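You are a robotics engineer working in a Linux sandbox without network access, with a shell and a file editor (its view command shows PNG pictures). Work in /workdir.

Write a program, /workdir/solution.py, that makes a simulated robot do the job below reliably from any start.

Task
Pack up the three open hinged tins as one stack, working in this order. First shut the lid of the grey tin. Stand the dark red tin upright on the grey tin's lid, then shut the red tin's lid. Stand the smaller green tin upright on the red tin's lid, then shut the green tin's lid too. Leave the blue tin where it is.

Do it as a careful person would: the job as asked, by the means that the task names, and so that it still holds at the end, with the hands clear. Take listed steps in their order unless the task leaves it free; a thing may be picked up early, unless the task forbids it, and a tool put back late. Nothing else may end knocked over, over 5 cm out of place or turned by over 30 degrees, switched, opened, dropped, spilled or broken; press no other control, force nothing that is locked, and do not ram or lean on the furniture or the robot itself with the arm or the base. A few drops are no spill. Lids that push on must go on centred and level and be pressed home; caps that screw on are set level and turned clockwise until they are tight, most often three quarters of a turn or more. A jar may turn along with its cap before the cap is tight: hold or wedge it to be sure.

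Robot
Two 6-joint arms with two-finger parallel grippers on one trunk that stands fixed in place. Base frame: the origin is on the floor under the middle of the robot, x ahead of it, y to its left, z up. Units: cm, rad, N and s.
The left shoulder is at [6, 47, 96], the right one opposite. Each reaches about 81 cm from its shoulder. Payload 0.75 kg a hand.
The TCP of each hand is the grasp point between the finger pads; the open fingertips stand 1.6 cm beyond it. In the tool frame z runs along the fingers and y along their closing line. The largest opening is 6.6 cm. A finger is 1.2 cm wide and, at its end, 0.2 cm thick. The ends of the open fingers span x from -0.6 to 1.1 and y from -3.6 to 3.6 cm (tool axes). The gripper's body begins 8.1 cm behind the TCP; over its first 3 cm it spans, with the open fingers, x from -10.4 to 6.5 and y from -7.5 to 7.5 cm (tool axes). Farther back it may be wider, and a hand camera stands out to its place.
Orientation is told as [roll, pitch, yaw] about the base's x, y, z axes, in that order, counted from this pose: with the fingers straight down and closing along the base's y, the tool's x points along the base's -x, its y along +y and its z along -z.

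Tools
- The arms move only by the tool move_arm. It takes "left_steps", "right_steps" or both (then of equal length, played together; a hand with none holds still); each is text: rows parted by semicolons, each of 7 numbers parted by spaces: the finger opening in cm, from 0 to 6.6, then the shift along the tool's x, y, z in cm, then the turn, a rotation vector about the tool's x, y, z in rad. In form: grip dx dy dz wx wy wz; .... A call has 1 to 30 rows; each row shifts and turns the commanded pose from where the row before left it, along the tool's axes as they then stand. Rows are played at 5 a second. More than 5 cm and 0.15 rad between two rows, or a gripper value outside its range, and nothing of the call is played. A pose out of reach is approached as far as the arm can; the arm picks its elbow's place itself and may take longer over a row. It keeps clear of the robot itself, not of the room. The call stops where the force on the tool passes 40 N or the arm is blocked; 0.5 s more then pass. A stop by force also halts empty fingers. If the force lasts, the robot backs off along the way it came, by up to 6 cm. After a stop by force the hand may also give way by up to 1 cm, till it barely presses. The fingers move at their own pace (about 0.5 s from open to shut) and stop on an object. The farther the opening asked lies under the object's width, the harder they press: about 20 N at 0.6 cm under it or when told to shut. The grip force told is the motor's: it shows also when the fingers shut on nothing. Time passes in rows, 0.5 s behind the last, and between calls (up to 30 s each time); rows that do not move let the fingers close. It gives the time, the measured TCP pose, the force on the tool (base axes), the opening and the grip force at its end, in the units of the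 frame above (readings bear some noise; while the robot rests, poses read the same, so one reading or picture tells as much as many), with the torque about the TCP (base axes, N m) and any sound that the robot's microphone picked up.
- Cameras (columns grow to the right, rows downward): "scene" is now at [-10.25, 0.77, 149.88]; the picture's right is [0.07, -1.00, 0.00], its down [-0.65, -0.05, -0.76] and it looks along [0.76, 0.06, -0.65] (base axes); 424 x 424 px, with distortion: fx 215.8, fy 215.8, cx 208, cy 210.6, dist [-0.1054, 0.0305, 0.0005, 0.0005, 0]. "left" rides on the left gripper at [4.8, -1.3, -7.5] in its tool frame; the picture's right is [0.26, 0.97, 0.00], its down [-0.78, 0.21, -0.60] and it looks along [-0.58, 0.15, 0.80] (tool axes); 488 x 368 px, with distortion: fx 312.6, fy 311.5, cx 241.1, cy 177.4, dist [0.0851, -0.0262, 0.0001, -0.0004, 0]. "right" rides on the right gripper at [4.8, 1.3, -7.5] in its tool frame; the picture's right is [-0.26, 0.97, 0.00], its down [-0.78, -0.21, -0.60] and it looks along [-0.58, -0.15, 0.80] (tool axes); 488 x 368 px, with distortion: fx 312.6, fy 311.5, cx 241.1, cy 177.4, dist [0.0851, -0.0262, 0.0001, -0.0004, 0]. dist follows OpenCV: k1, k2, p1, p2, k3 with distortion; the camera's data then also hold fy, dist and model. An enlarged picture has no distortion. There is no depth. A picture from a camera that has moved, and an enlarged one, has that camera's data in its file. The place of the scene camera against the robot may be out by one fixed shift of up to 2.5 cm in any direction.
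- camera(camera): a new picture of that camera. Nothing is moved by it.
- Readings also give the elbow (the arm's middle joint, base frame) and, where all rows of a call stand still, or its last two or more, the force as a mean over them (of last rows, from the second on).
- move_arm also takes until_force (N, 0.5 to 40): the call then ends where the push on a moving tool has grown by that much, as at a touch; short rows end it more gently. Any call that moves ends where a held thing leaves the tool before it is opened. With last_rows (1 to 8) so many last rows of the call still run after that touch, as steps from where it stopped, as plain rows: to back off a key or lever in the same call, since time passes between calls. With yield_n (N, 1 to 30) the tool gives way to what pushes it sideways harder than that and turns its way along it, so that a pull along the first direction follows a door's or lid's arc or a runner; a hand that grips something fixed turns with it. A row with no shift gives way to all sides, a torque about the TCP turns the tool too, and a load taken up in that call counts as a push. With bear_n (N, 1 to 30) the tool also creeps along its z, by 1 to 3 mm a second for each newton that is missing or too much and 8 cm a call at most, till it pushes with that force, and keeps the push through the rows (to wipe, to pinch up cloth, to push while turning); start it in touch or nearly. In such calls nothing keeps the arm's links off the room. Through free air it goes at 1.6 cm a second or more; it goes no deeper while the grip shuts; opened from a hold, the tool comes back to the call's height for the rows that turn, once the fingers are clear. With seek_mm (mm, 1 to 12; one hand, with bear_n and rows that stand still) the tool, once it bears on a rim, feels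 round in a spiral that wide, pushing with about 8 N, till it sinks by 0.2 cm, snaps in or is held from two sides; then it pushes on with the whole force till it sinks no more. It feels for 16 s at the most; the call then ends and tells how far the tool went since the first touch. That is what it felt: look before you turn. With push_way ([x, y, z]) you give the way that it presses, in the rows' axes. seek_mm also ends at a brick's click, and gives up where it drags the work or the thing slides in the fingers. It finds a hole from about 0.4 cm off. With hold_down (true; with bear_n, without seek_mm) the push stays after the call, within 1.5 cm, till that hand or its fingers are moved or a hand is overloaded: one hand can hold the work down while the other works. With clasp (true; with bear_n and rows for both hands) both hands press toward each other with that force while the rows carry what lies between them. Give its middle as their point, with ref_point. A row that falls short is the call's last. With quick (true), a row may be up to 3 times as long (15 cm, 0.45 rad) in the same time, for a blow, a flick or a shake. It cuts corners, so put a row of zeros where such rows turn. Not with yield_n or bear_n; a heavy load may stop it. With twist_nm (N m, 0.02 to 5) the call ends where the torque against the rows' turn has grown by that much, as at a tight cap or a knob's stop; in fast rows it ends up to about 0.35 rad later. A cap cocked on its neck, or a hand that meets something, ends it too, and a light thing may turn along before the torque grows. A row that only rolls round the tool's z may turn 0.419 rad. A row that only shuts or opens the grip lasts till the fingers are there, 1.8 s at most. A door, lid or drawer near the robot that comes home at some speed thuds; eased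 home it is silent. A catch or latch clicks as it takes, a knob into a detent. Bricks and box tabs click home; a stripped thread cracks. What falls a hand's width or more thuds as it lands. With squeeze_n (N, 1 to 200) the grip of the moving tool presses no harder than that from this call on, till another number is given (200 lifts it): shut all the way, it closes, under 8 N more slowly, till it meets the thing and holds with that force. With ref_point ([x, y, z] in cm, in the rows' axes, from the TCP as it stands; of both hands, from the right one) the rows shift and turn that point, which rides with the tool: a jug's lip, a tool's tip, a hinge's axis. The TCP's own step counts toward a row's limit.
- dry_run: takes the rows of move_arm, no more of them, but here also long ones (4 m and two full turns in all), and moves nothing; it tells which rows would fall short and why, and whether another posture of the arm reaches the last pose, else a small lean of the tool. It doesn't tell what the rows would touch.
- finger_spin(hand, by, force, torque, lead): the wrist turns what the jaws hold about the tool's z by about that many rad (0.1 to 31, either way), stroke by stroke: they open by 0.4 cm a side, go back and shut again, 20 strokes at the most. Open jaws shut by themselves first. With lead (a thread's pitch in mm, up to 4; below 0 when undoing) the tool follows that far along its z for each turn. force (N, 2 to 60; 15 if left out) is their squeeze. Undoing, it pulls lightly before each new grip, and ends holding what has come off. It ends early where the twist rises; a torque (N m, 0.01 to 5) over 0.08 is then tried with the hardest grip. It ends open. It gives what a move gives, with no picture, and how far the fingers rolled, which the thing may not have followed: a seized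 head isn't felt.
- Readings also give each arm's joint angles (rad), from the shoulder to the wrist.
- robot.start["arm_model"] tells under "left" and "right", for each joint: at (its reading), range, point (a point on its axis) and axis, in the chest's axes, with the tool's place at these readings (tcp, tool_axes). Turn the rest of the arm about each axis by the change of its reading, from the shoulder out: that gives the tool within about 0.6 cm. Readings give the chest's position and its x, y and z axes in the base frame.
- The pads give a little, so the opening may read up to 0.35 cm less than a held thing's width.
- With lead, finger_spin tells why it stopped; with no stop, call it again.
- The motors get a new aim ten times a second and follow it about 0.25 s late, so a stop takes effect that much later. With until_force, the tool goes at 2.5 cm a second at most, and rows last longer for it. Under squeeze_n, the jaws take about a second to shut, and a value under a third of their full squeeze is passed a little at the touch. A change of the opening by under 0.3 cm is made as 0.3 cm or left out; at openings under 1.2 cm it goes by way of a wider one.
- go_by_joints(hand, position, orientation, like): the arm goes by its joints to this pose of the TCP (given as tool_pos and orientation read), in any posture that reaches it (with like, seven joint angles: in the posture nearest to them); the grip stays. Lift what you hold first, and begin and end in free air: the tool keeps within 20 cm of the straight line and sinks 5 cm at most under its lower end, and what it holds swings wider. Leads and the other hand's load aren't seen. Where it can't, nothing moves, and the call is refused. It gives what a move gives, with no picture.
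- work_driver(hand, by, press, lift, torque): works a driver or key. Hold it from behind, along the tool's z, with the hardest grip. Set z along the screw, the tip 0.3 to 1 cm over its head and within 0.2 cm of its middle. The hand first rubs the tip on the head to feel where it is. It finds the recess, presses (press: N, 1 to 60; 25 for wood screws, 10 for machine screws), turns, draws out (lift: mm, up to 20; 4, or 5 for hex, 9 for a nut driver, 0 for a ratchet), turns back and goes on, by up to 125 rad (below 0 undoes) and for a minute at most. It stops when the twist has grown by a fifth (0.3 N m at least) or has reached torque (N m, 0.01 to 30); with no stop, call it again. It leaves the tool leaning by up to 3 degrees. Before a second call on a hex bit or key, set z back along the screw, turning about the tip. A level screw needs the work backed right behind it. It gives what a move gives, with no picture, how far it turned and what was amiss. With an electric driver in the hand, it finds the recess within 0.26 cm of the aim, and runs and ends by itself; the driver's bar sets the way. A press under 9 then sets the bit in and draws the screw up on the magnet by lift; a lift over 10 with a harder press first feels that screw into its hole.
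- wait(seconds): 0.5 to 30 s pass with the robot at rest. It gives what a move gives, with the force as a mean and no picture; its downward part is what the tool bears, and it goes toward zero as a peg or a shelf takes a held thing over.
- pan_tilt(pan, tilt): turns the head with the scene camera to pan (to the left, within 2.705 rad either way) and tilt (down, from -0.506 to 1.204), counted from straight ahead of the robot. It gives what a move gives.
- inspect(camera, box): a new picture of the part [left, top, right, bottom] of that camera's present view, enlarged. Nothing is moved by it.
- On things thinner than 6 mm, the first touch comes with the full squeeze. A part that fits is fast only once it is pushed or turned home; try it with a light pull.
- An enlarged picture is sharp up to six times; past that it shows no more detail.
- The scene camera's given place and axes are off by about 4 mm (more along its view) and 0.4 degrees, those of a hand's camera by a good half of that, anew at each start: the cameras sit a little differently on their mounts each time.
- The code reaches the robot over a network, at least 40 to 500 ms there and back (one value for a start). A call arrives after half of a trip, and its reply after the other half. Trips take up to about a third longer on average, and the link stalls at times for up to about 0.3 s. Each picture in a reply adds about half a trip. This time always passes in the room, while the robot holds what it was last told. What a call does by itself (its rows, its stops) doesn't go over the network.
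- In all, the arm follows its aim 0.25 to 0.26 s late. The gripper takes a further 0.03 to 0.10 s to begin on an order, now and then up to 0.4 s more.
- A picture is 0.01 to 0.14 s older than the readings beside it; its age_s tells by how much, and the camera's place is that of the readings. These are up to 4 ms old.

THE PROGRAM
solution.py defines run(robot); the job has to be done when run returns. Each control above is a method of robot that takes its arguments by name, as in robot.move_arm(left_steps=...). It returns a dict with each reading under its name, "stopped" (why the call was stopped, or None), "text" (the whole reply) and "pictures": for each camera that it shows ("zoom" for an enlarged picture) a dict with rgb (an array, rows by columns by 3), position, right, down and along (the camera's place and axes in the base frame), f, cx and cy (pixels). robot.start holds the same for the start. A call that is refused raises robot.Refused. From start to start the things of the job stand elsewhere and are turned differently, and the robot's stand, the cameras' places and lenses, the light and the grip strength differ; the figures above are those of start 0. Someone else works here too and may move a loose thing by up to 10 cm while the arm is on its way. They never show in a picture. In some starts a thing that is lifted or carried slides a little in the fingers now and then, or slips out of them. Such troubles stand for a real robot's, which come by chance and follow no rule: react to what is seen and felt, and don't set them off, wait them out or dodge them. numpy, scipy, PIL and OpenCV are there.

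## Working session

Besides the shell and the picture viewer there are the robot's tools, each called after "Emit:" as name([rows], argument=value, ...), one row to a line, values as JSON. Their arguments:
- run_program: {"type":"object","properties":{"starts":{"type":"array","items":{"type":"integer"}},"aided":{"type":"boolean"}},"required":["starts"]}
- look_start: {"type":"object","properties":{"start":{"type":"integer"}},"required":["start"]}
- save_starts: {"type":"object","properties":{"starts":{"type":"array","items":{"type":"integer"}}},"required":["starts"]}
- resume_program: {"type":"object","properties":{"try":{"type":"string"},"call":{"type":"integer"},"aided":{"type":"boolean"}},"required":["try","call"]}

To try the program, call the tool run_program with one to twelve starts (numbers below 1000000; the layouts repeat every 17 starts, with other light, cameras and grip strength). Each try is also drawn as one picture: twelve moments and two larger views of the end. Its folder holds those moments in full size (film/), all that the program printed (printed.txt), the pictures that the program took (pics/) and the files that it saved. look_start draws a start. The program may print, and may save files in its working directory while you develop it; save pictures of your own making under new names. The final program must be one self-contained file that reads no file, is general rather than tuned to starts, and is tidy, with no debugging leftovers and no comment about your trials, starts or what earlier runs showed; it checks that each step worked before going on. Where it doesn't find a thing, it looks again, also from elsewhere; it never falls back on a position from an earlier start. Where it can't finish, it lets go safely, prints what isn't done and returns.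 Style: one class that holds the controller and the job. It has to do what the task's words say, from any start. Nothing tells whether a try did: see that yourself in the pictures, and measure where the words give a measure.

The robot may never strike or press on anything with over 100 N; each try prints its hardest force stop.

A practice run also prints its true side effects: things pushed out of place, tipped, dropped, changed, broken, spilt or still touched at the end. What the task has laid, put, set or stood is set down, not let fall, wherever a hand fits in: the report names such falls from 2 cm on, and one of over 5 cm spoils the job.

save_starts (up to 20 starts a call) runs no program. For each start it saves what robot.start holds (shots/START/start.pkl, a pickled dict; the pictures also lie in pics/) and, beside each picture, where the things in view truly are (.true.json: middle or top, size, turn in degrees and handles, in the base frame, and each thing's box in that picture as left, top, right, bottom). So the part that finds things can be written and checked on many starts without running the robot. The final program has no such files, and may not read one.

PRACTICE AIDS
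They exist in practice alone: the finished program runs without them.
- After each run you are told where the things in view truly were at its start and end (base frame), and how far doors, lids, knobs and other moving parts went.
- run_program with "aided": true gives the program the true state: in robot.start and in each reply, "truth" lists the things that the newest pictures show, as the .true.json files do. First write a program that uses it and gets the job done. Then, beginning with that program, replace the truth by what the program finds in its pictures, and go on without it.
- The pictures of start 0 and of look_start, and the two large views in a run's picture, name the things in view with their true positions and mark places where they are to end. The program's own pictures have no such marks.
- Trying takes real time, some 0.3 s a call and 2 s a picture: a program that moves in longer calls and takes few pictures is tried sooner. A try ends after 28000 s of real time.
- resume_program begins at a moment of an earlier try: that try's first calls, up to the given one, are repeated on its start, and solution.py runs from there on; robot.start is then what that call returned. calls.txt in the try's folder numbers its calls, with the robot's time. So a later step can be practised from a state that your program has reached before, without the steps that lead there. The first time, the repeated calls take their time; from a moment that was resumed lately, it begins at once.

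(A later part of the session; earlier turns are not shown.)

```bash
cd /workdir; cat build.sh; cat src/00_head.py src/10_arm.py
```

```text
#!/bin/bash
cd /workdir; cat src/[0-9]*.py > dev/lib.py
if [ "$1" = dev ]; then cat dev/lib.py dev/hooks.py > solution.py; else cp dev/lib.py solution.py; fi
python3 -m py_compile solution.py && wc -l solution.py
"""Stack three hinged tins and shut their lids.

The tins are found by fitting a box-and-lid model to camera pictures. They are too wide for the
jaws, so they are carried open, pinched by the lid or a wall, and shut with the fingertips.
Units are cm and rad. A tin's frame has its origin in the middle of its foot, x along the hinge,
y toward the hinge and z up.
"""
import itertools
from collections import namedtuple

import cv2
import numpy as np
from scipy.ndimage import binary_fill_holes
from scipy.spatial.transform import Rotation

Tin = namedtuple("Tin", "name pos rot lid")
Box = namedtuple("Box", "centre rot half")
Pose = namedtuple("Pose", "pos rot")
Grip = namedtuple("Grip", "hand hold opening cost")

SIZES = {"grey": (15.0, 9.0, 5.5), "red": (15.0, 9.0, 5.5),
         "green": (11.5, 8.0, 6.5), "blue": (11.5, 8.0, 6.5)}
WALL = 0.3
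LID_GAP, LID_THICK, LID_OVERHANG = 0.15, 0.62, 0.15
TAB_HALF = (1.55, 0.75, 0.3)
LID_OPEN = np.radians(108)
LID_SHUT = np.radians(7)
USUAL_WORKTOP = 90.0
# The share of a tin's outline that a picture must bear out; grey and blue stand out less from their surroundings.
SEEN = {"red": 0.7, "green": 0.7, "grey": 0.55, "blue": 0.55}
AHEAD = (0.0, 0.75)

# How far the shoulder's and the elbow's command must lead before friction gives way, and how that grows with reach.
PLAY, PLAY_PER_CM = np.array([0.005, 0.008]), np.array([0.00024, 0.0])
WIDE_OPEN = 6.6
STANDOFF = 7.0
HOVER = 2.8
# The way of the fingertips in shutting a lid: its angle in degrees, how far beyond its edge, how far off it.
# A light tin slides unless the first part is pushed by the tab, where the lever is longest.
PUSH = ((108, 0.9, 3.5), (108, 0.9, 1.3), (95, 0.7, 0.0), (82, 0.6, 0.0), (82, 0.4, 1.6), (82, -1.6, 1.4),
        (70, -1.6, 0.0), (55, -1.7, 0.0), (40, -2.3, 0.0), (25, -2.9, 0.0), (12, -3.4, 0.1), (0, -3.8, 0.3))
AWKWARD = 5.0
SQUARE, ANY_SWING = (0, 180), range(0, 360, 15)

X, Y, Z = np.eye(3)
CORNERS = np.array(list(itertools.product((-1, 1), repeat=3)), float)
DOWN = np.diag([-1.0, 1.0, -1.0])
HANDS = ("left", "right")
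OFF_CENTRE = 2.5


def turn(vector):
    return Rotation.from_rotvec(vector).as_matrix()


def turn_vector(rot):
    return Rotation.from_matrix(rot).as_rotvec()


def unit(vector):
    return vector / np.linalg.norm(vector, axis=-1, keepdims=True)


def wrap(angle):
    return (angle + np.pi) % (2 * np.pi) - np.pi


def yaw_of(rot):
    return np.arctan2(rot[1, 0], rot[0, 0])


def tilt_of(rot):
    return np.arccos(np.clip(rot[2, 2], -1, 1))


def chain(first, second):
    """A pose given in the frame of another, as seen from outside. Both may be stacks of poses."""
    return Pose(first.pos + (first.rot @ second.pos[..., None])[..., 0], first.rot @ second.rot)


def inverse(pose):
    rot = np.swapaxes(pose.rot, -1, -2)
    return Pose(-(rot @ pose.pos[..., None])[..., 0], rot)


def stacked(poses):
    return Pose(np.array([pose.pos for pose in poses]), np.array([pose.rot for pose in poses]))


def backed_off(pose, distance):
    return Pose(pose.pos - distance * pose.rot[..., 2], pose.rot)


def raised(pose, height):
    return pose._replace(pos=pose.pos + height * Z)


def corners_of(box):
    return box.centre + (CORNERS * box.half) @ box.rot.T


def hinge_of(tin):
    """The lid's frame: on the hinge, with -y along the lid and z out of its top."""
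    _, width, height = SIZES[tin.name]
    return Pose(tin.pos + tin.rot @ (0, width / 2, height + LID_GAP), tin.rot @ turn(-tin.lid * X))


def parts_of(tin):
    """A tin's body, lid and tab as boxes."""
    length, width, height = SIZES[tin.name]
    at, rot = hinge_of(tin)
    return [Box(tin.pos + tin.rot[:, 2] * height / 2, tin.rot, np.array([length, width, height]) / 2),
            Box(at + rot @ (0, -width / 2, LID_THICK / 2), rot,
                np.array([length + 2 * LID_OVERHANG, width, LID_THICK]) / 2),
            Box(at + rot @ (0, -width - TAB_HALF[1], LID_THICK / 2), rot, np.array(TAB_HALF))]


def hollow_parts_of(tin):
    """A tin's floor, walls, lid and tab as boxes."""
    body, lid, tab = parts_of(tin)
    plates = []
    for side in (-Z, X, -X, Y, -Y):
        plates.append(Box(body.centre + body.rot @ (side * (body.half - WALL / 2)), body.rot,
                          np.where(side == 0, body.half, WALL / 2)))
    return plates + [lid, tab]


def top_of(tin):
    """The height of a shut tin's lid."""
    return tin.pos[2] + SIZES[tin.name][2] + LID_GAP + LID_THICK


def clearance(centres, radii, boxes):
    """The least gap between a set of spheres and the boxes, for each set in a stack."""
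    least = np.full(centres.shape[:-2], np.inf)
    for box in boxes:
        outside = np.maximum(np.abs((centres - box.centre) @ box.rot) - box.half, 0)
        least = np.minimum(least, (np.linalg.norm(outside, axis=-1) - radii).min(-1))
    return least


def project(picture, points):
    """Pixels and depths of points in a picture without distortion."""
    ray = np.asarray(points) - picture["position"]
    depth = np.maximum(ray @ picture["along"], 0.5)
    plane = np.stack([ray @ picture["right"], ray @ picture["down"]], -1) / depth[..., None]
    return picture["f"] * plane + (picture["cx"], picture["cy"]), depth


def ray_entry(eye, points, box, margin):
    """Where the rays from the eye to the points enter a box (1 is at the point, inf is a miss)."""
    start = (eye - box.centre) @ box.rot
    step = (points - eye) @ box.rot
    step = np.where(np.abs(step) < 1e-9, 1e-9, step)
    one, other = (-box.half - margin - start) / step, (box.half + margin - start) / step
    enter, leave = np.minimum(one, other).max(1), np.maximum(one, other).min(1)
    return np.where((enter < leave) & (leave > 0), enter, np.inf)


class TinStacker:
    """The controller and the job.

    Everything is planned in the frame in which the scene camera sees the room. For each hand a
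    shift and a twist, measured with its own camera, lead from its readings into that frame.
    A step that goes wrong raises RuntimeError; the job then looks afresh and goes on from there.
    """

    def __init__(self, robot):
        self.robot = robot
        self.state = dict(robot.start)
        self.lenses = robot.start["pictures"]
        self.links = {}
        for hand in HANDS:
            model = robot.start["arm_model"][hand]
            joints = np.array([model["point"][1], model["point"][3], model["point"][5], model["tcp"]])
            self.links[hand] = (joints[0] + self.state["chest position"],
                                *np.linalg.norm(np.diff(joints, axis=0), axis=1))
        self.opening = dict.fromkeys(HANDS, WIDE_OPEN)
        self.slack = {hand: np.zeros(2) for hand in HANDS}
        self.shift = {hand: np.zeros(3) for hand in HANDS}
        self.twist = {hand: np.eye(3) for hand in HANDS}
        self.shifts_seen = {hand: [] for hand in HANDS}
        self.tins = {}
        self.worktop = None
        self.worktop_hue = None
        self.worktop_points = np.zeros((0, 2))
        self.landmarks = None
        self.head = None
        self.held = None
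        self.last_alarm = np.zeros(3)
        self.nudges_left = 4

    # ----- the arms' geometry -----

    def joints_for(self, hand, pose):
        """Waist, upper arm and forearm angles and the wrist's roll, bend and spin for a stack of poses."""
        shoulder, upper, fore, tool = self.links[hand]
        rot = self.twist[hand].T @ pose.rot
        wrist = pose.pos - self.shift[hand] - tool * rot[..., 2] - shoulder
        far = np.linalg.norm(wrist, axis=-1)
        waist, lean = np.arctan2(wrist[..., 1], wrist[..., 0]), np.arccos(wrist[..., 2] / far)
        upper_lean = lean - np.arccos(np.clip((upper ** 2 + far ** 2 - fore ** 2) / (2 * upper * far), -1, 1))
        fore_lean = lean + np.arccos(np.clip((fore ** 2 + far ** 2 - upper ** 2) / (2 * fore * far), -1, 1))
        local = turn(-fore_lean[..., None] * Y) @ turn(-waist[..., None] * Z) @ rot
        return np.stack([waist, upper_lean, fore_lean, np.arctan2(local[..., 1, 2], local[..., 0, 2]),
                         np.arccos(np.clip(local[..., 2, 2], -1, 1)),
                         np.arctan2(local[..., 2, 1], -local[..., 2, 0])], -1)

    def arm_at(self, hand, joints):
        """The elbow, the wrist and the tool's pose for a stack of joint angles."""
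        shoulder, upper, fore, tool = self.links[hand]
        waist, upper_lean, fore_lean, roll, bend, spin = np.moveaxis(joints[..., None], -2, 0)
        forearm = turn(waist * Z) @ turn(fore_lean * Y)
        elbow = shoulder + self.shift[hand] + upper * (turn(waist * Z) @ turn(upper_lean * Y))[..., 2]
        wrist = elbow + fore * forearm[..., 2]
        rot = forearm @ turn(roll * Z) @ turn(bend * Y) @ turn(spin * Z)
        return elbow, wrist, Pose(wrist + tool * rot[..., 2], self.twist[hand] @ rot)

    def strain(self, hand, pose):
        """How near the arm is to a limit or a singular posture: 0 is at ease, 1 is as far as plans go."""
        _, upper, fore, roll, bend, spin = np.moveaxis(self.joints_for(hand, pose), -1, 0)
        return np.maximum.reduce([(1.15 - fore + upper) / 0.5, (fore - upper - 2.2) / 0.4, (upper - 1.1) / 0.2,
                                  (bend - 1.75) / 0.3, (0.7 - bend) / 0.35, (np.abs(roll) - 1.5) / 0.6,
                                  (np.abs(spin) - 2.2) / 0.55, np.zeros_like(bend)])

    @staticmethod
    def tool_spheres(opening):
        """Spheres that fill the fingers (the first twelve) and the gripper, in the tool's frame."""
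        spheres = [(0.2, side * (opening / 2 + radius - 0.2), z, radius)
                   for z, radius in ((1.0, 0.6), (-0.4, 0.8), (-1.9, 1.0), (-3.4, 1.3), (-5.0, 1.6), (-6.8, 1.9))
                   for side in (-1, 1)]
        spheres += [(x, y, -10.0, 2.0) for x in (-2.5, 0, 2.5) for y in (-5.8, -2.9, 0, 2.9, 5.8)]
        spheres += [(4.9, y, -8.8, 2.0) for y in (-1.3, 1.3)]
        spheres += [(x, y, z, 2.2) for x in (-5.5, -8.4) for y in (-2, 2) for z in (-10.3, -13.5)]
        spheres += [(0, 0, z, 3.8) for z in (-13.5, -17, -20)]
        spheres = np.array(spheres)
        return spheres[:, :3], spheres[:, 3]

    def arm_spheres(self, hand, pose, opening):
        """Spheres that fill the tool and the forearm, for a stack of poses."""
        elbow, wrist, _ = self.arm_at(hand, self.joints_for(hand, pose))
        centres, radii = self.tool_spheres(opening)
        tool = pose.pos[..., None, :] + centres @ np.swapaxes(pose.rot, -1, -2)
        forearm = elbow[..., None, :] + np.linspace(0, 0.9, 8)[:, None] * (wrist - elbow)[..., None, :]
        return np.concatenate([tool, forearm], -2), np.r_[radii, np.full(8, 3.6)]

    def parts_but(self, name=None):
        return [box for tin in self.tins.values() if tin.name != name for box in parts_of(tin)]

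    def obstacles(self, hand, but=None):
        """The worktop, the other hand and the tins as boxes."""
        other = self.hand_pose(HANDS[hand == "left"])
        return [Box((self.worktop - 10) * Z, np.eye(3), np.array([200.0, 200.0, 10.0])),
                Box(backed_off(other, 11).pos, other.rot, np.array([10.0, 8.0, 13.0]))] + self.parts_but(but)

    # ----- moving -----

    def call(self, control, **arguments):
        reply = getattr(self.robot, control)(**arguments)
        self.state.update(reply)
        return reply

    def reading(self, hand):
        rot = Rotation.from_euler("xyz", self.state[hand + "_orientation"]).as_matrix() @ DOWN
        return Pose(np.array(self.state[hand + "_tool_pos"], float), rot)

    def hand_pose(self, hand):
        pos, rot = self.reading(hand)
        return Pose(pos + self.shift[hand], self.twist[hand] @ rot)

    def send(self, hand, rows, **options):
        for first in range(0, len(rows), 30):
            text = "; ".join(" ".join(f"{value:.4f}" for value in (self.opening[hand], *row))
                             for row in rows[first:first + 30])
            stopped = self.call("move_arm", **{hand + "_steps": text}, **options)["stopped"]
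            if stopped:
                raise RuntimeError(f"the {hand} arm was stopped: {stopped}")

    def follow(self, hand, poses, pace):
        """Go through the poses at so many cm a row, easing in and out."""
        path = stacked([self.hand_pose(hand), *poses])
        shifts = np.diff(path.pos, axis=0)
        turns = turn_vector(path.rot[1:] @ np.swapaxes(path.rot[:-1], 1, 2))
        costs = np.maximum(np.linalg.norm(shifts, axis=1) / pace,
                           np.linalg.norm(turns, axis=1) / min(0.12, 0.06 * pace)) + 1e-6
        marks = np.r_[0, np.cumsum(costs)]
        count = int(np.ceil(marks[-1])) + (marks[-1] > 1)
        speeds = np.minimum(1, 0.5 * np.minimum(np.arange(1, count + 1), np.arange(count, 0, -1)))
        steps = [self.hand_pose(hand)]
        for mark in np.cumsum(speeds) / speeds.sum() * marks[-1]:
            leg = min(np.searchsorted(marks, mark, "right") - 1, len(costs) - 1)
            share = (mark - marks[leg]) / costs[leg]
            steps.append(Pose(path.pos[leg] + share * shifts[leg], turn(share * turns[leg]) @ path.rot[leg]))
        commands = self.take_up_play(hand, steps)
        self.send(hand, [[*(last.rot.T @ self.twist[hand] @ (pose.pos - last.pos)), *turn_vector(last.rot.T @ pose.rot)]
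                         for last, pose in zip(commands, commands[1:])])

    def take_up_play(self, hand, poses):
        """The commands under which the arm keeps to the poses, though its joints stick whenever they turn back."""
        joints = self.joints_for(hand, stacked(poses))
        marks = [(0, self.slack[hand])]
        for index, (upper, fore) in enumerate(np.diff(joints[:, 1:3], axis=0)):
            play = PLAY + PLAY_PER_CM * np.linalg.norm((poses[index].pos - self.links[hand][0])[:2])
            slack = np.clip(self.slack[hand] + 7 * np.array([upper, fore - upper]), -play, play)
            if np.any(np.abs(slack - self.slack[hand]) > play / 2):
                marks.append((index, slack))
            marks.append((index + 1, slack))
            self.slack[hand] = slack
        return [self.arm_at(hand, joints[index] + (0, shoulder, shoulder + elbow, 0, 0, 0))[2]
                for index, (shoulder, elbow) in marks]

    def settle(self, hand, pose, within=0.25, pace=1.0):
        """Go to a pose nearby and take up what the soft joints lag behind."""
        for _ in range(3):
            now = self.hand_pose(hand)
            if (np.linalg.norm(now.pos - pose.pos) < within
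                    and np.linalg.norm(turn_vector(now.rot.T @ pose.rot)) < 0.08 * within):
                return
            self.follow(hand, [pose], pace)

    def glide(self, hand, way):
        """Go along a way in short legs, without sinking below it.

        The soft arm sags as its joints change direction, most of all in setting out; each leg first makes that good.
        """
        marks = [0, *range(1, len(way) - 1, 3), len(way) - 1]
        for first, last in zip(marks, marks[1:]):
            now = self.hand_pose(hand)
            sag = way[first].pos[2] - now.pos[2]
            leg = [raised(pose, np.clip(-sag, 0, 1.5)) for pose in way[first + 1:last + 1]]
            self.follow(hand, [raised(now, max(sag, 0)), *leg], 1.8)

    def set_jaws(self, hand, opening):
        if opening != self.opening[hand]:
            self.opening[hand] = opening
            self.send(hand, [np.zeros(6)] * 3)

    def route(self, hand, goal):
        """Poses along a way to the goal, straight in the joints or by one detour, that keeps off the tins; or None."""
        first, last = self.joints_for(hand, self.hand_pose(hand)), self.joints_for(hand, goal)
        detours = [(first + last) / 2]
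        for back, share in itertools.product((0.15, 0.3, 0.5), (0.5, 0.8, 0.2, 1.0, 0.0)):
            detours.append(first + share * (last - first) - (0, back, back / 2, 0, 0, 0))
        ways = []
        for detour in detours:
            way = self.arm_at(hand, np.r_[np.linspace(first, detour, 16), np.linspace(detour, last, 16)])[2]
            gaps = clearance(*self.arm_spheres(hand, way, self.opening[hand]), self.obstacles(hand))
            gone = np.r_[0, np.cumsum(np.linalg.norm(np.diff(way.pos, axis=0), axis=1))]
            wanted = np.minimum.reduce([np.full(32, 4.0), gaps[0] + 0.2 * gone, gaps[-1] + 0.2 * (gone[-1] - gone)])
            ways.append((min(np.min(gaps - wanted), -0.1), -len(ways), gaps.min() - min(gaps[0], gaps[-1], 1.5), way))
        _, _, spare, way = max(ways, key=lambda entry: entry[:2])
        return [Pose(*pose) for pose in zip(*way)][1:] if spare > -0.3 else None

    def travel(self, hand, goal, watching=None):
        """Go to a pose; before coming close to a watched tin, make sure that it still stands where it did."""
        way = self.route(hand, goal)
        if way is None:
            raise RuntimeError(f"there is no free way for the {hand} arm")
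        far = [pose for pose in way if watching and np.linalg.norm(pose.pos - goal.pos) > 12]
        if far:
            self.follow(hand, way[:len(far)], 3.5)
            self.expect_in_place(watching)
        self.follow(hand, way[len(far):], 3.5)

    def park(self, hand):
        """Bring a hand out of the camera's way, in front of its shoulder."""
        self.twist[hand] = np.eye(3)
        shifts = self.shifts_seen[hand] or self.shifts_seen[HANDS[hand == "left"]]
        if shifts:
            self.shift[hand] = np.median(shifts, axis=0)
        home = Pose(self.links[hand][0] + self.shift[hand] + (22, 0, 22), DOWN)
        if np.linalg.norm(self.hand_pose(hand).pos - home.pos) > 5:
            if self.worktop is None:
                self.follow(hand, [home], 3.5)
            else:
                if not self.route(hand, home):
                    self.withdraw(hand)
                self.travel(hand, home)
        self.set_jaws(hand, WIDE_OPEN)
```

```bash
cd /workdir; cat src/20_vision.py src/30_look.py
```

```text
    # ----- fitting the tin model to a picture -----

    @staticmethod
    def colour_votes(rgb, worktop_hue=None):
        """For each tin and for brass a map from -1 to 1 of how much a pixel has its colour; and the worktop's hue."""
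        soft = cv2.GaussianBlur(rgb.astype(np.float32), (0, 0), 1.0)
        red, green, blue = np.moveaxis(np.log(soft + 3), 2, 0)
        rosy, warm = red - green, green - blue
        yellow = warm + rosy / 2
        votes = {"red": (rosy - 0.55 * warm - 0.33) / 0.1,
                 "green": np.minimum(0.09 - rosy, (warm - rosy - 0.36) / 1.5) / 0.06,
                 "blue": np.minimum((-0.06 - rosy - warm) / 0.08, (soft[..., 2] - 25) / 8)}
        coloured = np.maximum.reduce(list(votes.values()))
        if worktop_hue is None:
            worktop = (coloured < 0) & (yellow > 0.4)
            worktop_hue = np.median(yellow[worktop]) if worktop.any() else 0.7
        shade = cv2.GaussianBlur(np.log(soft.mean(2) + 8), (0, 0), 1.1)
        roughness = cv2.erode(cv2.blur(np.hypot(*np.gradient(shade)), (13, 13)), np.ones((19, 19)))
        dark_and_plain = np.interp(soft.mean(2), (30, 45), (1, 0)) * np.interp(roughness, (0.016, 0.028), (1, 0))
        limit = worktop_hue * (np.interp(soft.mean(2), (45, 110), (0.71, 0.58)) + 0.2 * dark_and_plain)
        votes["grey"] = np.minimum((limit - yellow) / 0.08, -coloured)
        votes["brass"] = np.minimum.reduce([(yellow - 0.9) / 0.2, (rosy - 0.15) / 0.08, -votes["red"]])
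        votes = {name: np.clip(vote, -1, 1).astype(np.float32) for name, vote in votes.items()}
        for name in ("red", "green"):
            holes = binary_fill_holes(votes[name] > 0) & (votes[name] <= 0)
            votes[name][cv2.dilate(np.uint8(holes), np.ones((3, 3))) > 0] = 1
        near_blue = cv2.dilate(cv2.erode(votes["blue"], np.ones((5, 5))), np.ones((25, 25)))
        faded = np.minimum(votes["grey"] + votes["blue"] + 1, (soft[..., 2] - 22) / 6)
        votes["blue"] = np.maximum(votes["blue"], np.minimum(near_blue, faded))
        return votes, worktop_hue

    @staticmethod
    def outline_mask(picture, boxes, scale=1.0):
        height, width = picture["rgb"].shape[:2]
        mask = np.zeros((round(height * scale), round(width * scale)), np.uint8)
        for box in boxes:
            pixels = (project(picture, corners_of(box))[0] + 0.5) * scale - 0.5
            cv2.fillConvexPoly(mask, cv2.convexHull(np.int32(pixels * 16)), 1, shift=4)
        return mask

    def edge_samples(self, picture, tin):
        """Visible points on a tin's edges: place, normal in the picture, on the lid, on the outline."""
        eye, parts = picture["position"], parts_of(tin)
        found = []
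        for index, box in enumerate(parts[:2]):
            local_eye = (eye - box.centre) @ box.rot
            middle = project(picture, box.centre)[0]
            for axis, first, second in itertools.product(range(3), (-1, 1), (-1, 1)):
                signs = np.roll([0, first, second], axis)
                facing = np.sum(signs * local_eye > box.half)
                reach = box.rot[:, axis] * box.half[axis]
                centre = box.centre + box.rot @ (signs * box.half)
                ends = project(picture, [centre - reach, centre + reach])[0]
                count = min(int(np.linalg.norm(ends[1] - ends[0]) / 12), 30)
                if facing == 0 or count < 2:
                    continue
                normal = unit(ends[1] - ends[0])[::-1] * (1, -1)
                normal *= np.sign(normal @ (ends[0] - middle)) or 1
                for along in np.linspace(-1, 1, 2 * count + 1)[1::2]:
                    found.append([*(centre + 0.94 * along * reach), *normal, index, facing == 1])
        found = np.array(found).reshape(-1, 7)
        points, on_lid, outline = found[:, :3], found[:, 5] > 0, found[:, 6] > 0
        pixels = project(picture, points)[0]
        seen = np.all((pixels > 4) & (pixels < np.array(picture["rgb"].shape[1::-1]) - 5), axis=1)
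        seen &= np.isinf(ray_entry(eye, points, parts[2], 0.35))
        for box, other_part in ((parts[0], on_lid), (parts[1], ~on_lid)):
            seen &= ~other_part | (ray_entry(eye, points, box, -0.05) > 1)
            outline &= ~other_part | np.isinf(ray_entry(eye, points, box, 0.3))
        for box in self.parts_but(tin.name):
            seen &= ray_entry(eye, points, box, 0.0) > 0.995
        return points[seen], found[seen, 3:5], on_lid[seen], outline[seen]

    @staticmethod
    def profiles(image, pixels, normals, reach):
        """The image across each edge sample, averaged along the edge."""
        across = np.arange(-reach, reach + 1)[None, :, None, None] * normals[:, None, None, :]
        along = np.arange(-5, 6, 2)[None, None, :, None] * (normals[:, ::-1] * (1, -1))[:, None, None, :]
        grid = (pixels[:, None, None, :] + across + along).astype(np.float32)
        flat = grid.reshape(len(pixels), -1, 2)
        values = cv2.remap(image, flat[..., 0], flat[..., 1], cv2.INTER_LINEAR, borderMode=cv2.BORDER_REPLICATE)
        return values.reshape(*grid.shape[:3], -1).mean(2)

    def measure_edges(self, picture, tin, reach, by_colour):
        """How far each visible edge sample lies from the edge in the picture, and how sure that is."""
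        points, normals, on_lid, outline = self.edge_samples(picture, tin)
        if len(points) == 0:
            return points, normals, on_lid, np.zeros(0), np.zeros(0)
        pixels = project(picture, points)[0]
        clear = self.profiles(picture["hidden"], pixels, normals, min(reach, 8)).max((1, 2)) < 0.4
        places = np.arange(-reach, reach) + 0.5
        if by_colour:
            clear &= outline
            vote = self.profiles(picture["votes"][tin.name], pixels, normals, reach)[..., 0]
            inside = np.cumsum(vote, 1)[:, :-1]
            outside = vote.sum(1, keepdims=True) - inside
            chance = np.exp(inside - outside - (inside - outside).max(1, keepdims=True))
            best = chance.argmax(1)
            rows = np.arange(len(best))
            contrast = np.minimum(inside[rows, best], -outside[rows, best])
            weight = np.clip(contrast / 2, 0, 1)
        else:
            colours = self.profiles(picture["smooth"], pixels, normals, reach)
            slope = np.linalg.norm(np.diff(colours, axis=1), axis=2) / (colours.mean((1, 2))[:, None] + 20)
            peak = slope.max(1, keepdims=True) + 1e-6
            chance = np.maximum(slope / peak - 0.6, 1e-6) ** 2
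            weight = np.clip(peak[:, 0] / 0.08, 0, 1) * np.where(outline, 1.0, 0.4)
        chance /= chance.sum(1, keepdims=True)
        offset = chance @ places
        weight = weight / (1 + np.maximum(chance @ places ** 2 - offset ** 2 - 0.5, 0))
        return points[clear], normals[clear], on_lid[clear], offset[clear], weight[clear]

    def fit(self, picture, guess, spread, shift=(0, 0, 0)):
        """Move a tin and its lid till they match the picture.

        spread is the covariance of the foot's shift, the turn and the lid's angle about the guess;
        shift is where to begin.
        """
        stiffness = np.linalg.inv(spread + 1e-9 * np.eye(7))
        change = np.r_[shift, 0.0, 0.0, 0.0, 0.0]

        def moved():
            return Tin(guess.name, guess.pos + change[:3], turn(change[3:6]) @ guess.rot, guess.lid + change[6])

        for reach, by_colour in [(reach, True) for reach in (20, 20, 12, 12, 7, 7, 5)] + [(3, False)] * 3:
            tin = moved()
            points, normals, on_lid, offsets, weights = self.measure_edges(picture, tin, reach, by_colour)
            pixels, depth = project(picture, points)
            lean = np.sum(normals * (pixels - (picture["cx"], picture["cy"])), 1)
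            pull = (picture["f"] * normals @ np.array([picture["right"], picture["down"]])
                    - lean[:, None] * picture["along"]) / depth[:, None]
            swing = np.sum(pull * np.cross(points - hinge_of(tin).pos, tin.rot[:, 0]), 1)
            rows = np.column_stack([pull, np.cross(points - tin.pos, pull), swing * on_lid])
            noise, step = 1.0 + 0.2 * reach, np.zeros(7)
            for _ in range(4):
                trust = weights / (1 + ((offsets - rows @ step) / (0.35 * reach)) ** 2) / noise ** 2
                step = np.linalg.solve(rows.T * trust @ rows + stiffness,
                                       rows.T @ (trust * offsets) - stiffness @ change)
            change += step
        return moved()

    def borne_out(self, picture, tin, within):
        """For each visible sample of a tin's outline, whether the picture has it within so many pixels."""
        *_, offset, weight = self.measure_edges(picture, tin, int(within + 4.5), True)
        return (np.abs(offset) < within) & (weight > 0.25)

    def agreement(self, picture, tin, within=5):
        """The share of a tin's visible outline that the picture bears out."""
        samples = self.borne_out(picture, tin, within)
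        return samples.sum() / max(len(samples), 16)

    def slide_tin(self, picture, tin, within):
        return self.slide_match(picture, parts_of(tin)[:2], tin.name, within)

    def slide_match(self, picture, boxes, colour, within):
        """The score and the shift across the view, up to so many cm, that best lay the boxes' outline on a colour."""
        scale = 0.25
        mask = self.outline_mask(picture, boxes, scale)
        if not mask.any():
            return -np.inf, np.zeros(3)
        votes = picture["votes"][colour] * (1 - picture["hidden"])
        votes = cv2.resize(votes, mask.shape[::-1], interpolation=cv2.INTER_AREA)
        depth = project(picture, boxes[0].centre)[1]
        per_pixel = depth / picture["f"] / scale
        pad = int(within / per_pixel) + 1
        ring = cv2.dilate(mask, np.ones((7, 7), np.uint8))
        left, top, width, height = cv2.boundingRect(ring)
        pattern = (2.0 * mask - ring)[top:top + height, left:left + width].astype(np.float32)
        votes = cv2.copyMakeBorder(votes, pad, pad, pad, pad, cv2.BORDER_CONSTANT, value=0)
        match = cv2.matchTemplate(votes[top:top + height + 2 * pad, left:left + width + 2 * pad],
                                  pattern, cv2.TM_CCORR)
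        _, score, _, (column, row) = cv2.minMaxLoc(match)
        shift = ((column - pad) * picture["right"] + (row - pad) * picture["down"]) * per_pixel
        return score / np.abs(pattern).sum(), shift

    # ----- finding the tins -----

    def turn_head(self, pan, tilt):
        self.call("pan_tilt", pan=pan, tilt=tilt)
        self.head = self.picture("scene")

    def picture(self, camera, box=None):
        """A picture without distortion, with its colour votes and the parts that the robot hides."""
        height, width = self.lenses[camera]["rgb"].shape[:2]
        picture = dict(self.call("inspect", camera=camera, box=box or [0, 0, width, height])["pictures"]["zoom"])
        for key in ("position", "right", "down", "along"):
            picture[key] = np.array(picture[key], float)
        picture["smooth"] = cv2.GaussianBlur(picture["rgb"].astype(np.float32), (0, 0), 0.7)
        is_overview = camera == "scene" and box is None
        votes, hue = self.colour_votes(picture["rgb"], self.worktop_hue if is_overview else None)
        picture["votes"] = votes
        if box:
            self.worktop_hue = hue
        arms = np.full(picture["rgb"].shape[:2], camera != "scene", np.uint8)
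        for hand in HANDS if camera == "scene" else ():
            centres, radii = self.arm_spheres(hand, self.hand_pose(hand), self.state[hand + "_gripper_width"])
            for pixel, depth, radius in zip(*project(picture, centres), radii):
                if depth > 10:
                    cv2.circle(arms, np.int32(pixel).tolist(), int((radius + 1.8) * picture["f"] / depth), 1, -1)
        dull = (votes["grey"] > 0) | ((picture["smooth"].max(2) < 60) & (camera == "scene"))
        picture["hidden"] = np.float32(arms & dull & (votes["red"] < 0) & (votes["green"] < 0))
        return picture

    def close_up(self, point, radius=15):
        """The scene camera's picture of what lies round a point."""
        lens = self.lenses["scene"]
        ray = point - self.head["position"]
        depth = ray @ self.head["along"]
        plane = np.array([ray @ self.head["right"], ray @ self.head["down"]]) / depth
        k1, k2 = lens.get("dist", (0, 0))[:2]
        pixel = lens["f"] * plane * (1 + k1 * (plane @ plane) + k2 * (plane @ plane) ** 2) + (lens["cx"], lens["cy"])
        half = min(radius * lens["f"] / depth, 100)
        pixel = np.clip(pixel, half, np.array(lens["rgb"].shape[1::-1]) - half - 1)
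        return self.picture("scene", np.int32(np.r_[pixel - half, pixel + half]).tolist())

    @staticmethod
    def plan_view(picture, image, height, cell):
        """An image as seen from above on a level plane, and the place of each of its cells."""
        places = np.stack(np.meshgrid(np.arange(18, 95, cell), np.arange(-62, 62, cell), height, indexing="ij"), -1)
        pixels, depth = project(picture, places[:, :, 0])
        pixels = np.where(depth[..., None] > 3, pixels, -9).astype(np.float32)
        return cv2.remap(image, pixels[..., 0], pixels[..., 1], cv2.INTER_LINEAR), places[:, :, 0]

    def worktop_guess(self):
        return self.worktop or float(np.median([tin.pos[2] for tin in self.tins.values()] or USUAL_WORKTOP))

    def colour_patches(self, picture, name):
        """The middles of the patches that have a tin's colour and about its size, the likeliest first."""
        level = self.worktop_guess() + 6
        colour = np.maximum(picture["votes"][name], 0) * (1 - picture["hidden"])
        colour, places = self.plan_view(picture, colour, level, 0.5)
        score = cv2.GaussianBlur(colour, (0, 0), 6) - 1.5 * cv2.blur(colour, (71, 71))
        peaks = (score == cv2.dilate(score, np.ones((25, 25)))) & (score > 0.12)
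        return places[peaks][np.argsort(-score[peaks])][:3]

    def standing_spread(self, shift, swing, lid):
        """The covariance for a tin that stands upright; its height is free till the worktop's is known."""
        return np.diag([shift, shift, 0.02 if self.worktop else 5.0, 0, 0, swing, lid]) ** 2

    def recognise(self, picture, name, middle, lids, levels):
        """The tin that best explains a patch, at any turn; the first of the lid angles is the expected one."""
        eye, guesses = picture["position"], []
        for level, lid, yaw in itertools.product(levels, lids, np.radians(range(0, 360, 15))):
            centre = eye + (middle - eye) * (level + 5 - eye[2]) / (middle[2] - eye[2])
            guess = Tin(name, centre - 5 * Z, turn(yaw * Z), lid)
            if lid < 0.3 and name in self.tins and guess.rot[:, 0] @ self.tins[name].rot[:, 0] < 0:
                continue
            score, shift = self.slide_tin(picture, guess, 12)
            sight = guess.pos + shift - eye
            guess = guess._replace(pos=eye + sight * (level - eye[2]) / sight[2])
            if level == levels[0] or self.support_of(guess):
                guesses.append((score + 0.05 * (lid == lids[0]), guess))
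        guesses.sort(key=lambda entry: -entry[0])
        fits = [self.fit(picture, guess, self.standing_spread(4, 0.3, 0.1)) for _, guess in guesses[:10]]
        return max(fits, key=lambda tin: self.likeness(picture, tin) + 0.35 * (abs(tin.lid - lids[0]) < 0.2))

    def likeness(self, picture, tin):
        """A score for choosing between fits: outline, filled area, creases and a lid within its range."""
        *_, offset, weight = self.measure_edges(picture, tin, 3, False)
        edges = np.sum(weight * (np.abs(offset) < 1.2)) / max(len(offset), 16)
        overswing = max(-tin.lid, tin.lid - LID_OPEN, 0.05)
        return self.agreement(picture, tin, 2.5) + 4 * self.slide_tin(picture, tin, 0)[0] + edges - 3 * overswing

    def search(self, name):
        """With the hands parked, look for a tin anywhere on the worktop, turning the head if need be.

        A find with its lid at an odd angle needs more proof; the last look needs less, as glare may hide a face.
        """
        lids = [0.0 if name == "blue" else LID_OPEN]
        if name in self.tins:
            lids = [self.tins[name].lid]
            lids += [lid for lid in np.linspace(0, LID_OPEN, 4) if abs(lid - lids[0]) > 0.2]
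        levels = [self.worktop_guess()]
        levels += [top_of(tin) for tin in self.tins.values() if tin.name != name and tin.lid < 0.3]
        for glance, leeway in ((None, 0), ((0.45, 0.7), 0), ((-0.45, 0.7), 0), (AHEAD, 0.12)):
            if glance:
                self.turn_head(*glance)
            finds = []
            for middle in self.colour_patches(self.picture("scene"), name):
                tin = self.recognise(self.close_up(middle, 21), name, middle, lids, levels)
                picture = self.close_up(tin.pos + 5 * Z)
                tin = self.fit(picture, tin, self.standing_spread(2, 0.1, 0.05))
                finds.append((self.agreement(picture, tin), tin, picture))
                if finds[-1][0] > 0.8:
                    break
            agreement, tin, picture = max(finds, key=lambda find: find[0], default=(0, None, None))
            is_odd = tin is not None and abs(tin.lid - lids[0]) > 0.2 and LID_SHUT < tin.lid < LID_OPEN - 0.2
            fills_outline = name == "grey" and agreement > 0.35 and self.slide_tin(picture, tin, 0)[0] > 0.75
            if agreement > SEEN[name] + (0.07 if is_odd else -leeway) or fills_outline:
                self.tins[name] = tin
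                return picture
        raise RuntimeError(f"the {name} tin cannot be found")

    def find_again(self, name):
        """Find a tin that has been moved a little way, at the same height, with a hand in view."""
        before = self.tins[name]
        middle = before.pos + 5 * Z
        picture = self.close_up(middle, 21)
        tin = self.recognise(picture, name, middle, [before.lid], [before.pos[2]])
        if self.agreement(picture, tin) < SEEN[name]:
            raise RuntimeError(f"the {name} tin has moved")
        self.tins[name] = tin._replace(lid=before.lid)

    def track(self, name):
        """Measure a standing tin where it is expected. Tells whether it is there; one under others is trusted to be."""
        guess = self.tins[name]
        covered = any(self.support_of(tin) == name for tin in self.tins.values())
        picture = self.close_up(guess.pos + 5 * Z)
        lids = [0.0] if covered else np.linspace(0, LID_OPEN, 9)
        spread = self.standing_spread(1.5, 0.15, 0 if covered else 0.15)
        fits = [self.fit(picture, guess._replace(lid=lid), spread) for lid in lids]
        if covered and self.agreement(picture, fits[0]) < SEEN[name]:
            fits = [self.fit(picture, guess, spread, self.slide_tin(picture, guess, 10)[1])]
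        tin = max(fits, key=lambda fit: self.likeness(picture, fit) + 0.1 * (abs(fit.lid - guess.lid) < 0.1))
        if self.agreement(picture, tin) < SEEN[name]:
            return covered
        self.tins[name] = tin._replace(lid=0.0 if covered else max(tin.lid, 0.0))
        return True

    def has_moved(self, name):
        """Whether what the hand leaves in sight of a tin says that it has been moved."""
        before = self.tins[name]
        picture = self.close_up(before.pos + 5 * Z)
        now = self.fit(picture, before, self.standing_spread(1.0, 0.1, 0.02))
        amiss = ~self.borne_out(picture, now, 5)
        moved = (amiss.sum() > max(5, (1.1 - SEEN[name]) * len(amiss)) or np.linalg.norm(now.pos - before.pos) > 0.8
                 or abs(yaw_of(before.rot.T @ now.rot)) > 0.08)
        return moved and self.is_new_alarm(before)

    def expect_in_place(self, name):
        if self.has_moved(name):
            raise RuntimeError(f"the {name} tin has moved")

    def is_new_alarm(self, tin):
        """An alarm is not raised twice over a tin that has since been found in the same place."""
        last, self.last_alarm = self.last_alarm, tin.pos
        return np.linalg.norm(last - tin.pos) > 0.5

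    def support_of(self, tin):
        """The name of the tin on whose shut lid this one stands, or None."""
        for other in self.tins.values():
            offset = (tin.pos - other.pos) @ other.rot
            if (other.name != tin.name and other.lid < 0.3 and abs(tin.pos[2] - top_of(other)) < 1
                    and np.all(np.abs(offset[:2]) < np.array(SIZES[other.name][:2]) / 2 + 2.5)):
                return other.name
        return None

    def first_survey(self):
        """Find the tins, the worktop's height and landmarks in its pattern."""
        self.turn_head(*AHEAD)
        pictures = [self.search(name) for name in ("red", "green", "grey")]
        try:
            pictures.append(self.search("blue"))
        except RuntimeError as trouble:
            print(trouble)
        self.worktop = self.worktop_guess()
        for picture, tin in zip(pictures, list(self.tins.values())):
            level = tin._replace(pos=np.r_[tin.pos[:2], self.worktop])
            self.tins[tin.name] = self.fit(picture, level, self.standing_spread(2, 0.1, 0.03), tin.pos - level.pos)
            self.note_worktop(corners_of(parts_of(self.tins[tin.name])[0]))
        self.landmarks = [np.concatenate(part) for part in zip(*map(self.pattern_features, pictures))]

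    def survey(self):
        for name in ("green", "red", "grey"):
            if not self.track(name):
                self.search(name)
        if "blue" in self.tins:
            self.track("blue")

    def watch_held(self):
        """Measure how the carried tin hangs in the fingers; held by its lid, it may swing down to the hinge's stop."""
        name, grip = self.held
        hand = self.hand_pose(grip.hand)
        guess = self.tins[name]._replace(**chain(hand, inverse(grip.hold))._asdict())
        picture = self.close_up(guess.pos + 5 * Z)
        play = np.zeros((7, 7))
        play[:3, :3] = hand.rot * (1.0, 0.5, 1.0)
        play[3:6, 3:6] = hand.rot * (0.06, 0.15, 0.06)
        play[:3, 3:6] = np.cross(play[3:6, 3:6].T, guess.pos - hand.pos).T
        play[6, 6] = 0.15
        if grip.hold.pos[2] > SIZES[name][2] + 1.5:
            axis = guess.rot[:, 0]
            sway = np.r_[np.cross(axis, guess.pos - hinge_of(guess).pos), axis, 1]
            play[:, 6] = sway * max(LID_OPEN - guess.lid, 0.015)
        fits = [self.fit(picture, guess, play @ play.T, shift)
                for shift in (np.zeros(3), self.slide_tin(picture, guess, 4)[1])]
        tin = max(fits, key=lambda fit: self.likeness(picture, fit))
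        if not self.is_holding():
            raise RuntimeError(f"the {name} tin is not in the fingers")
        if self.agreement(picture, tin) < 0.5:
            tin = guess
        self.tins[name] = tin
        self.held = name, grip._replace(hold=chain(inverse(tin), hand))
        return tin

    # ----- finding the hands -----

    def pattern_features(self, picture):
        """Places and descriptions of the features in the worktop's pattern."""
        free = 1 - picture["hidden"]
        for tin in self.tins.values():
            if project(picture, tin.pos)[1] > 40:
                free = free * (1 - self.outline_mask(picture, parts_of(tin)[:2]))
        shade, places = self.plan_view(picture, np.log(picture["smooth"].mean(2) + 8), self.worktop, 0.12)
        free = np.float32(self.plan_view(picture, free, self.worktop, 0.12)[0] > 0.99)

        def local_mean(image):
            return cv2.blur(image * free, (45, 45)) / (cv2.blur(free, (45, 45)) + 1e-4)

        shade = (shade - local_mean(shade)) * free
        shade /= np.sqrt(np.abs(local_mean(shade ** 2))) + 0.03
        keys, descriptions = cv2.SIFT_create(3000).detectAndCompute(
            np.uint8(np.clip(128 + 50 * shade, 0, 255)), cv2.erode(np.uint8(free), np.ones((5, 5))))
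        if not keys:
            return np.zeros((0, 3)), np.zeros((0, 128), np.float32)
        return places[0, 0] + 0.12 * np.array([(key.pt[1], key.pt[0], 0) for key in keys]), descriptions

    def note_worktop(self, points):
        """Widen the outline of what is known to be worktop."""
        points = np.float32(np.r_[self.worktop_points, points[:, :2]])
        self.worktop_points = cv2.convexHull(points)[:, 0]

    def locate_hand(self, hand):
        """Measure a hand's true pose by the worktop's pattern in its camera. Tells whether that worked."""
        picture = self.picture(hand)
        seen, descriptions = self.pattern_features(picture)
        matches = cv2.BFMatcher().match(descriptions, self.landmarks[1]) if len(seen) else []
        seen = seen[[match.queryIdx for match in matches]]
        known = self.landmarks[0][[match.trainIdx for match in matches]]
        near = np.linalg.norm(seen - known, axis=1) < 16
        if near.sum() < 30:
            return False
        known, pixels = known[near], project(picture, seen[near])[0]
        agree = cv2.findHomography(known[:, :2], pixels, cv2.RANSAC, 2.5)[1].ravel() > 0
        if agree.sum() < 30:
            return False
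        axes = np.array([picture["right"], picture["down"], picture["along"]])
        lens = np.array([[picture["f"], 0, picture["cx"]], [0, picture["f"], picture["cy"]], [0, 0, 1]])
        _, rot, offset = cv2.solvePnP(known[agree], pixels[agree], lens, None,
                                      turn_vector(axes), -axes @ picture["position"], True)
        true_axes = turn(rot.ravel())
        twist, tool = true_axes.T @ axes, self.reading(hand).pos
        shift = -true_axes.T @ offset.ravel() + twist @ (tool - picture["position"]) - tool
        usual, scatter = (np.median(self.shifts_seen[hand], axis=0), 2) if self.shifts_seen[hand] else (0, 5)
        if np.linalg.norm(turn_vector(twist)) > 0.2 or np.linalg.norm(shift - usual) > scatter:
            return False
        self.shift[hand], self.twist[hand] = shift, twist
        self.shifts_seen[hand].append(shift)
        self.note_worktop(known[agree])
        return True

    def locate_by_tab(self, hand, tin):
        """Correct the shift of a hand that faces an open lid by where its camera shows the lid's tab."""
        tab = parts_of(tin)[2]
        tab = tab._replace(centre=tab.centre - self.shift[hand])
        score, miss = self.slide_match(dict(self.picture(hand), hidden=0), [tab], "brass", 2.5)
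        if score > 0.45:
            self.shift[hand] = self.shift[hand] - miss
        elif self.is_new_alarm(tin):
            raise RuntimeError(f"the {tin.name} tin's tab is not where it was")

    def sight_worktop(self, hand, point):
        """Hold a hand high, with its camera toward a point of the worktop, and locate it."""
        shoulder = self.links[hand][0]
        toward = unit((point - shoulder) * (1, 1, 0))
        distance = np.clip((point - shoulder) @ toward - 14, 24, 40)
        heading = np.arctan2(toward[1], toward[0])
        for swing in (0.0, 0.3, -0.3):
            rot = turn((heading + swing) * Z) @ turn(-0.1 * Y) @ DOWN
            self.travel(hand, Pose(np.r_[(shoulder + distance * toward)[:2], self.worktop + 25], rot))
            if self.locate_hand(hand):
                return
        raise RuntimeError(f"the {hand} hand's camera does not recognise the worktop")
```

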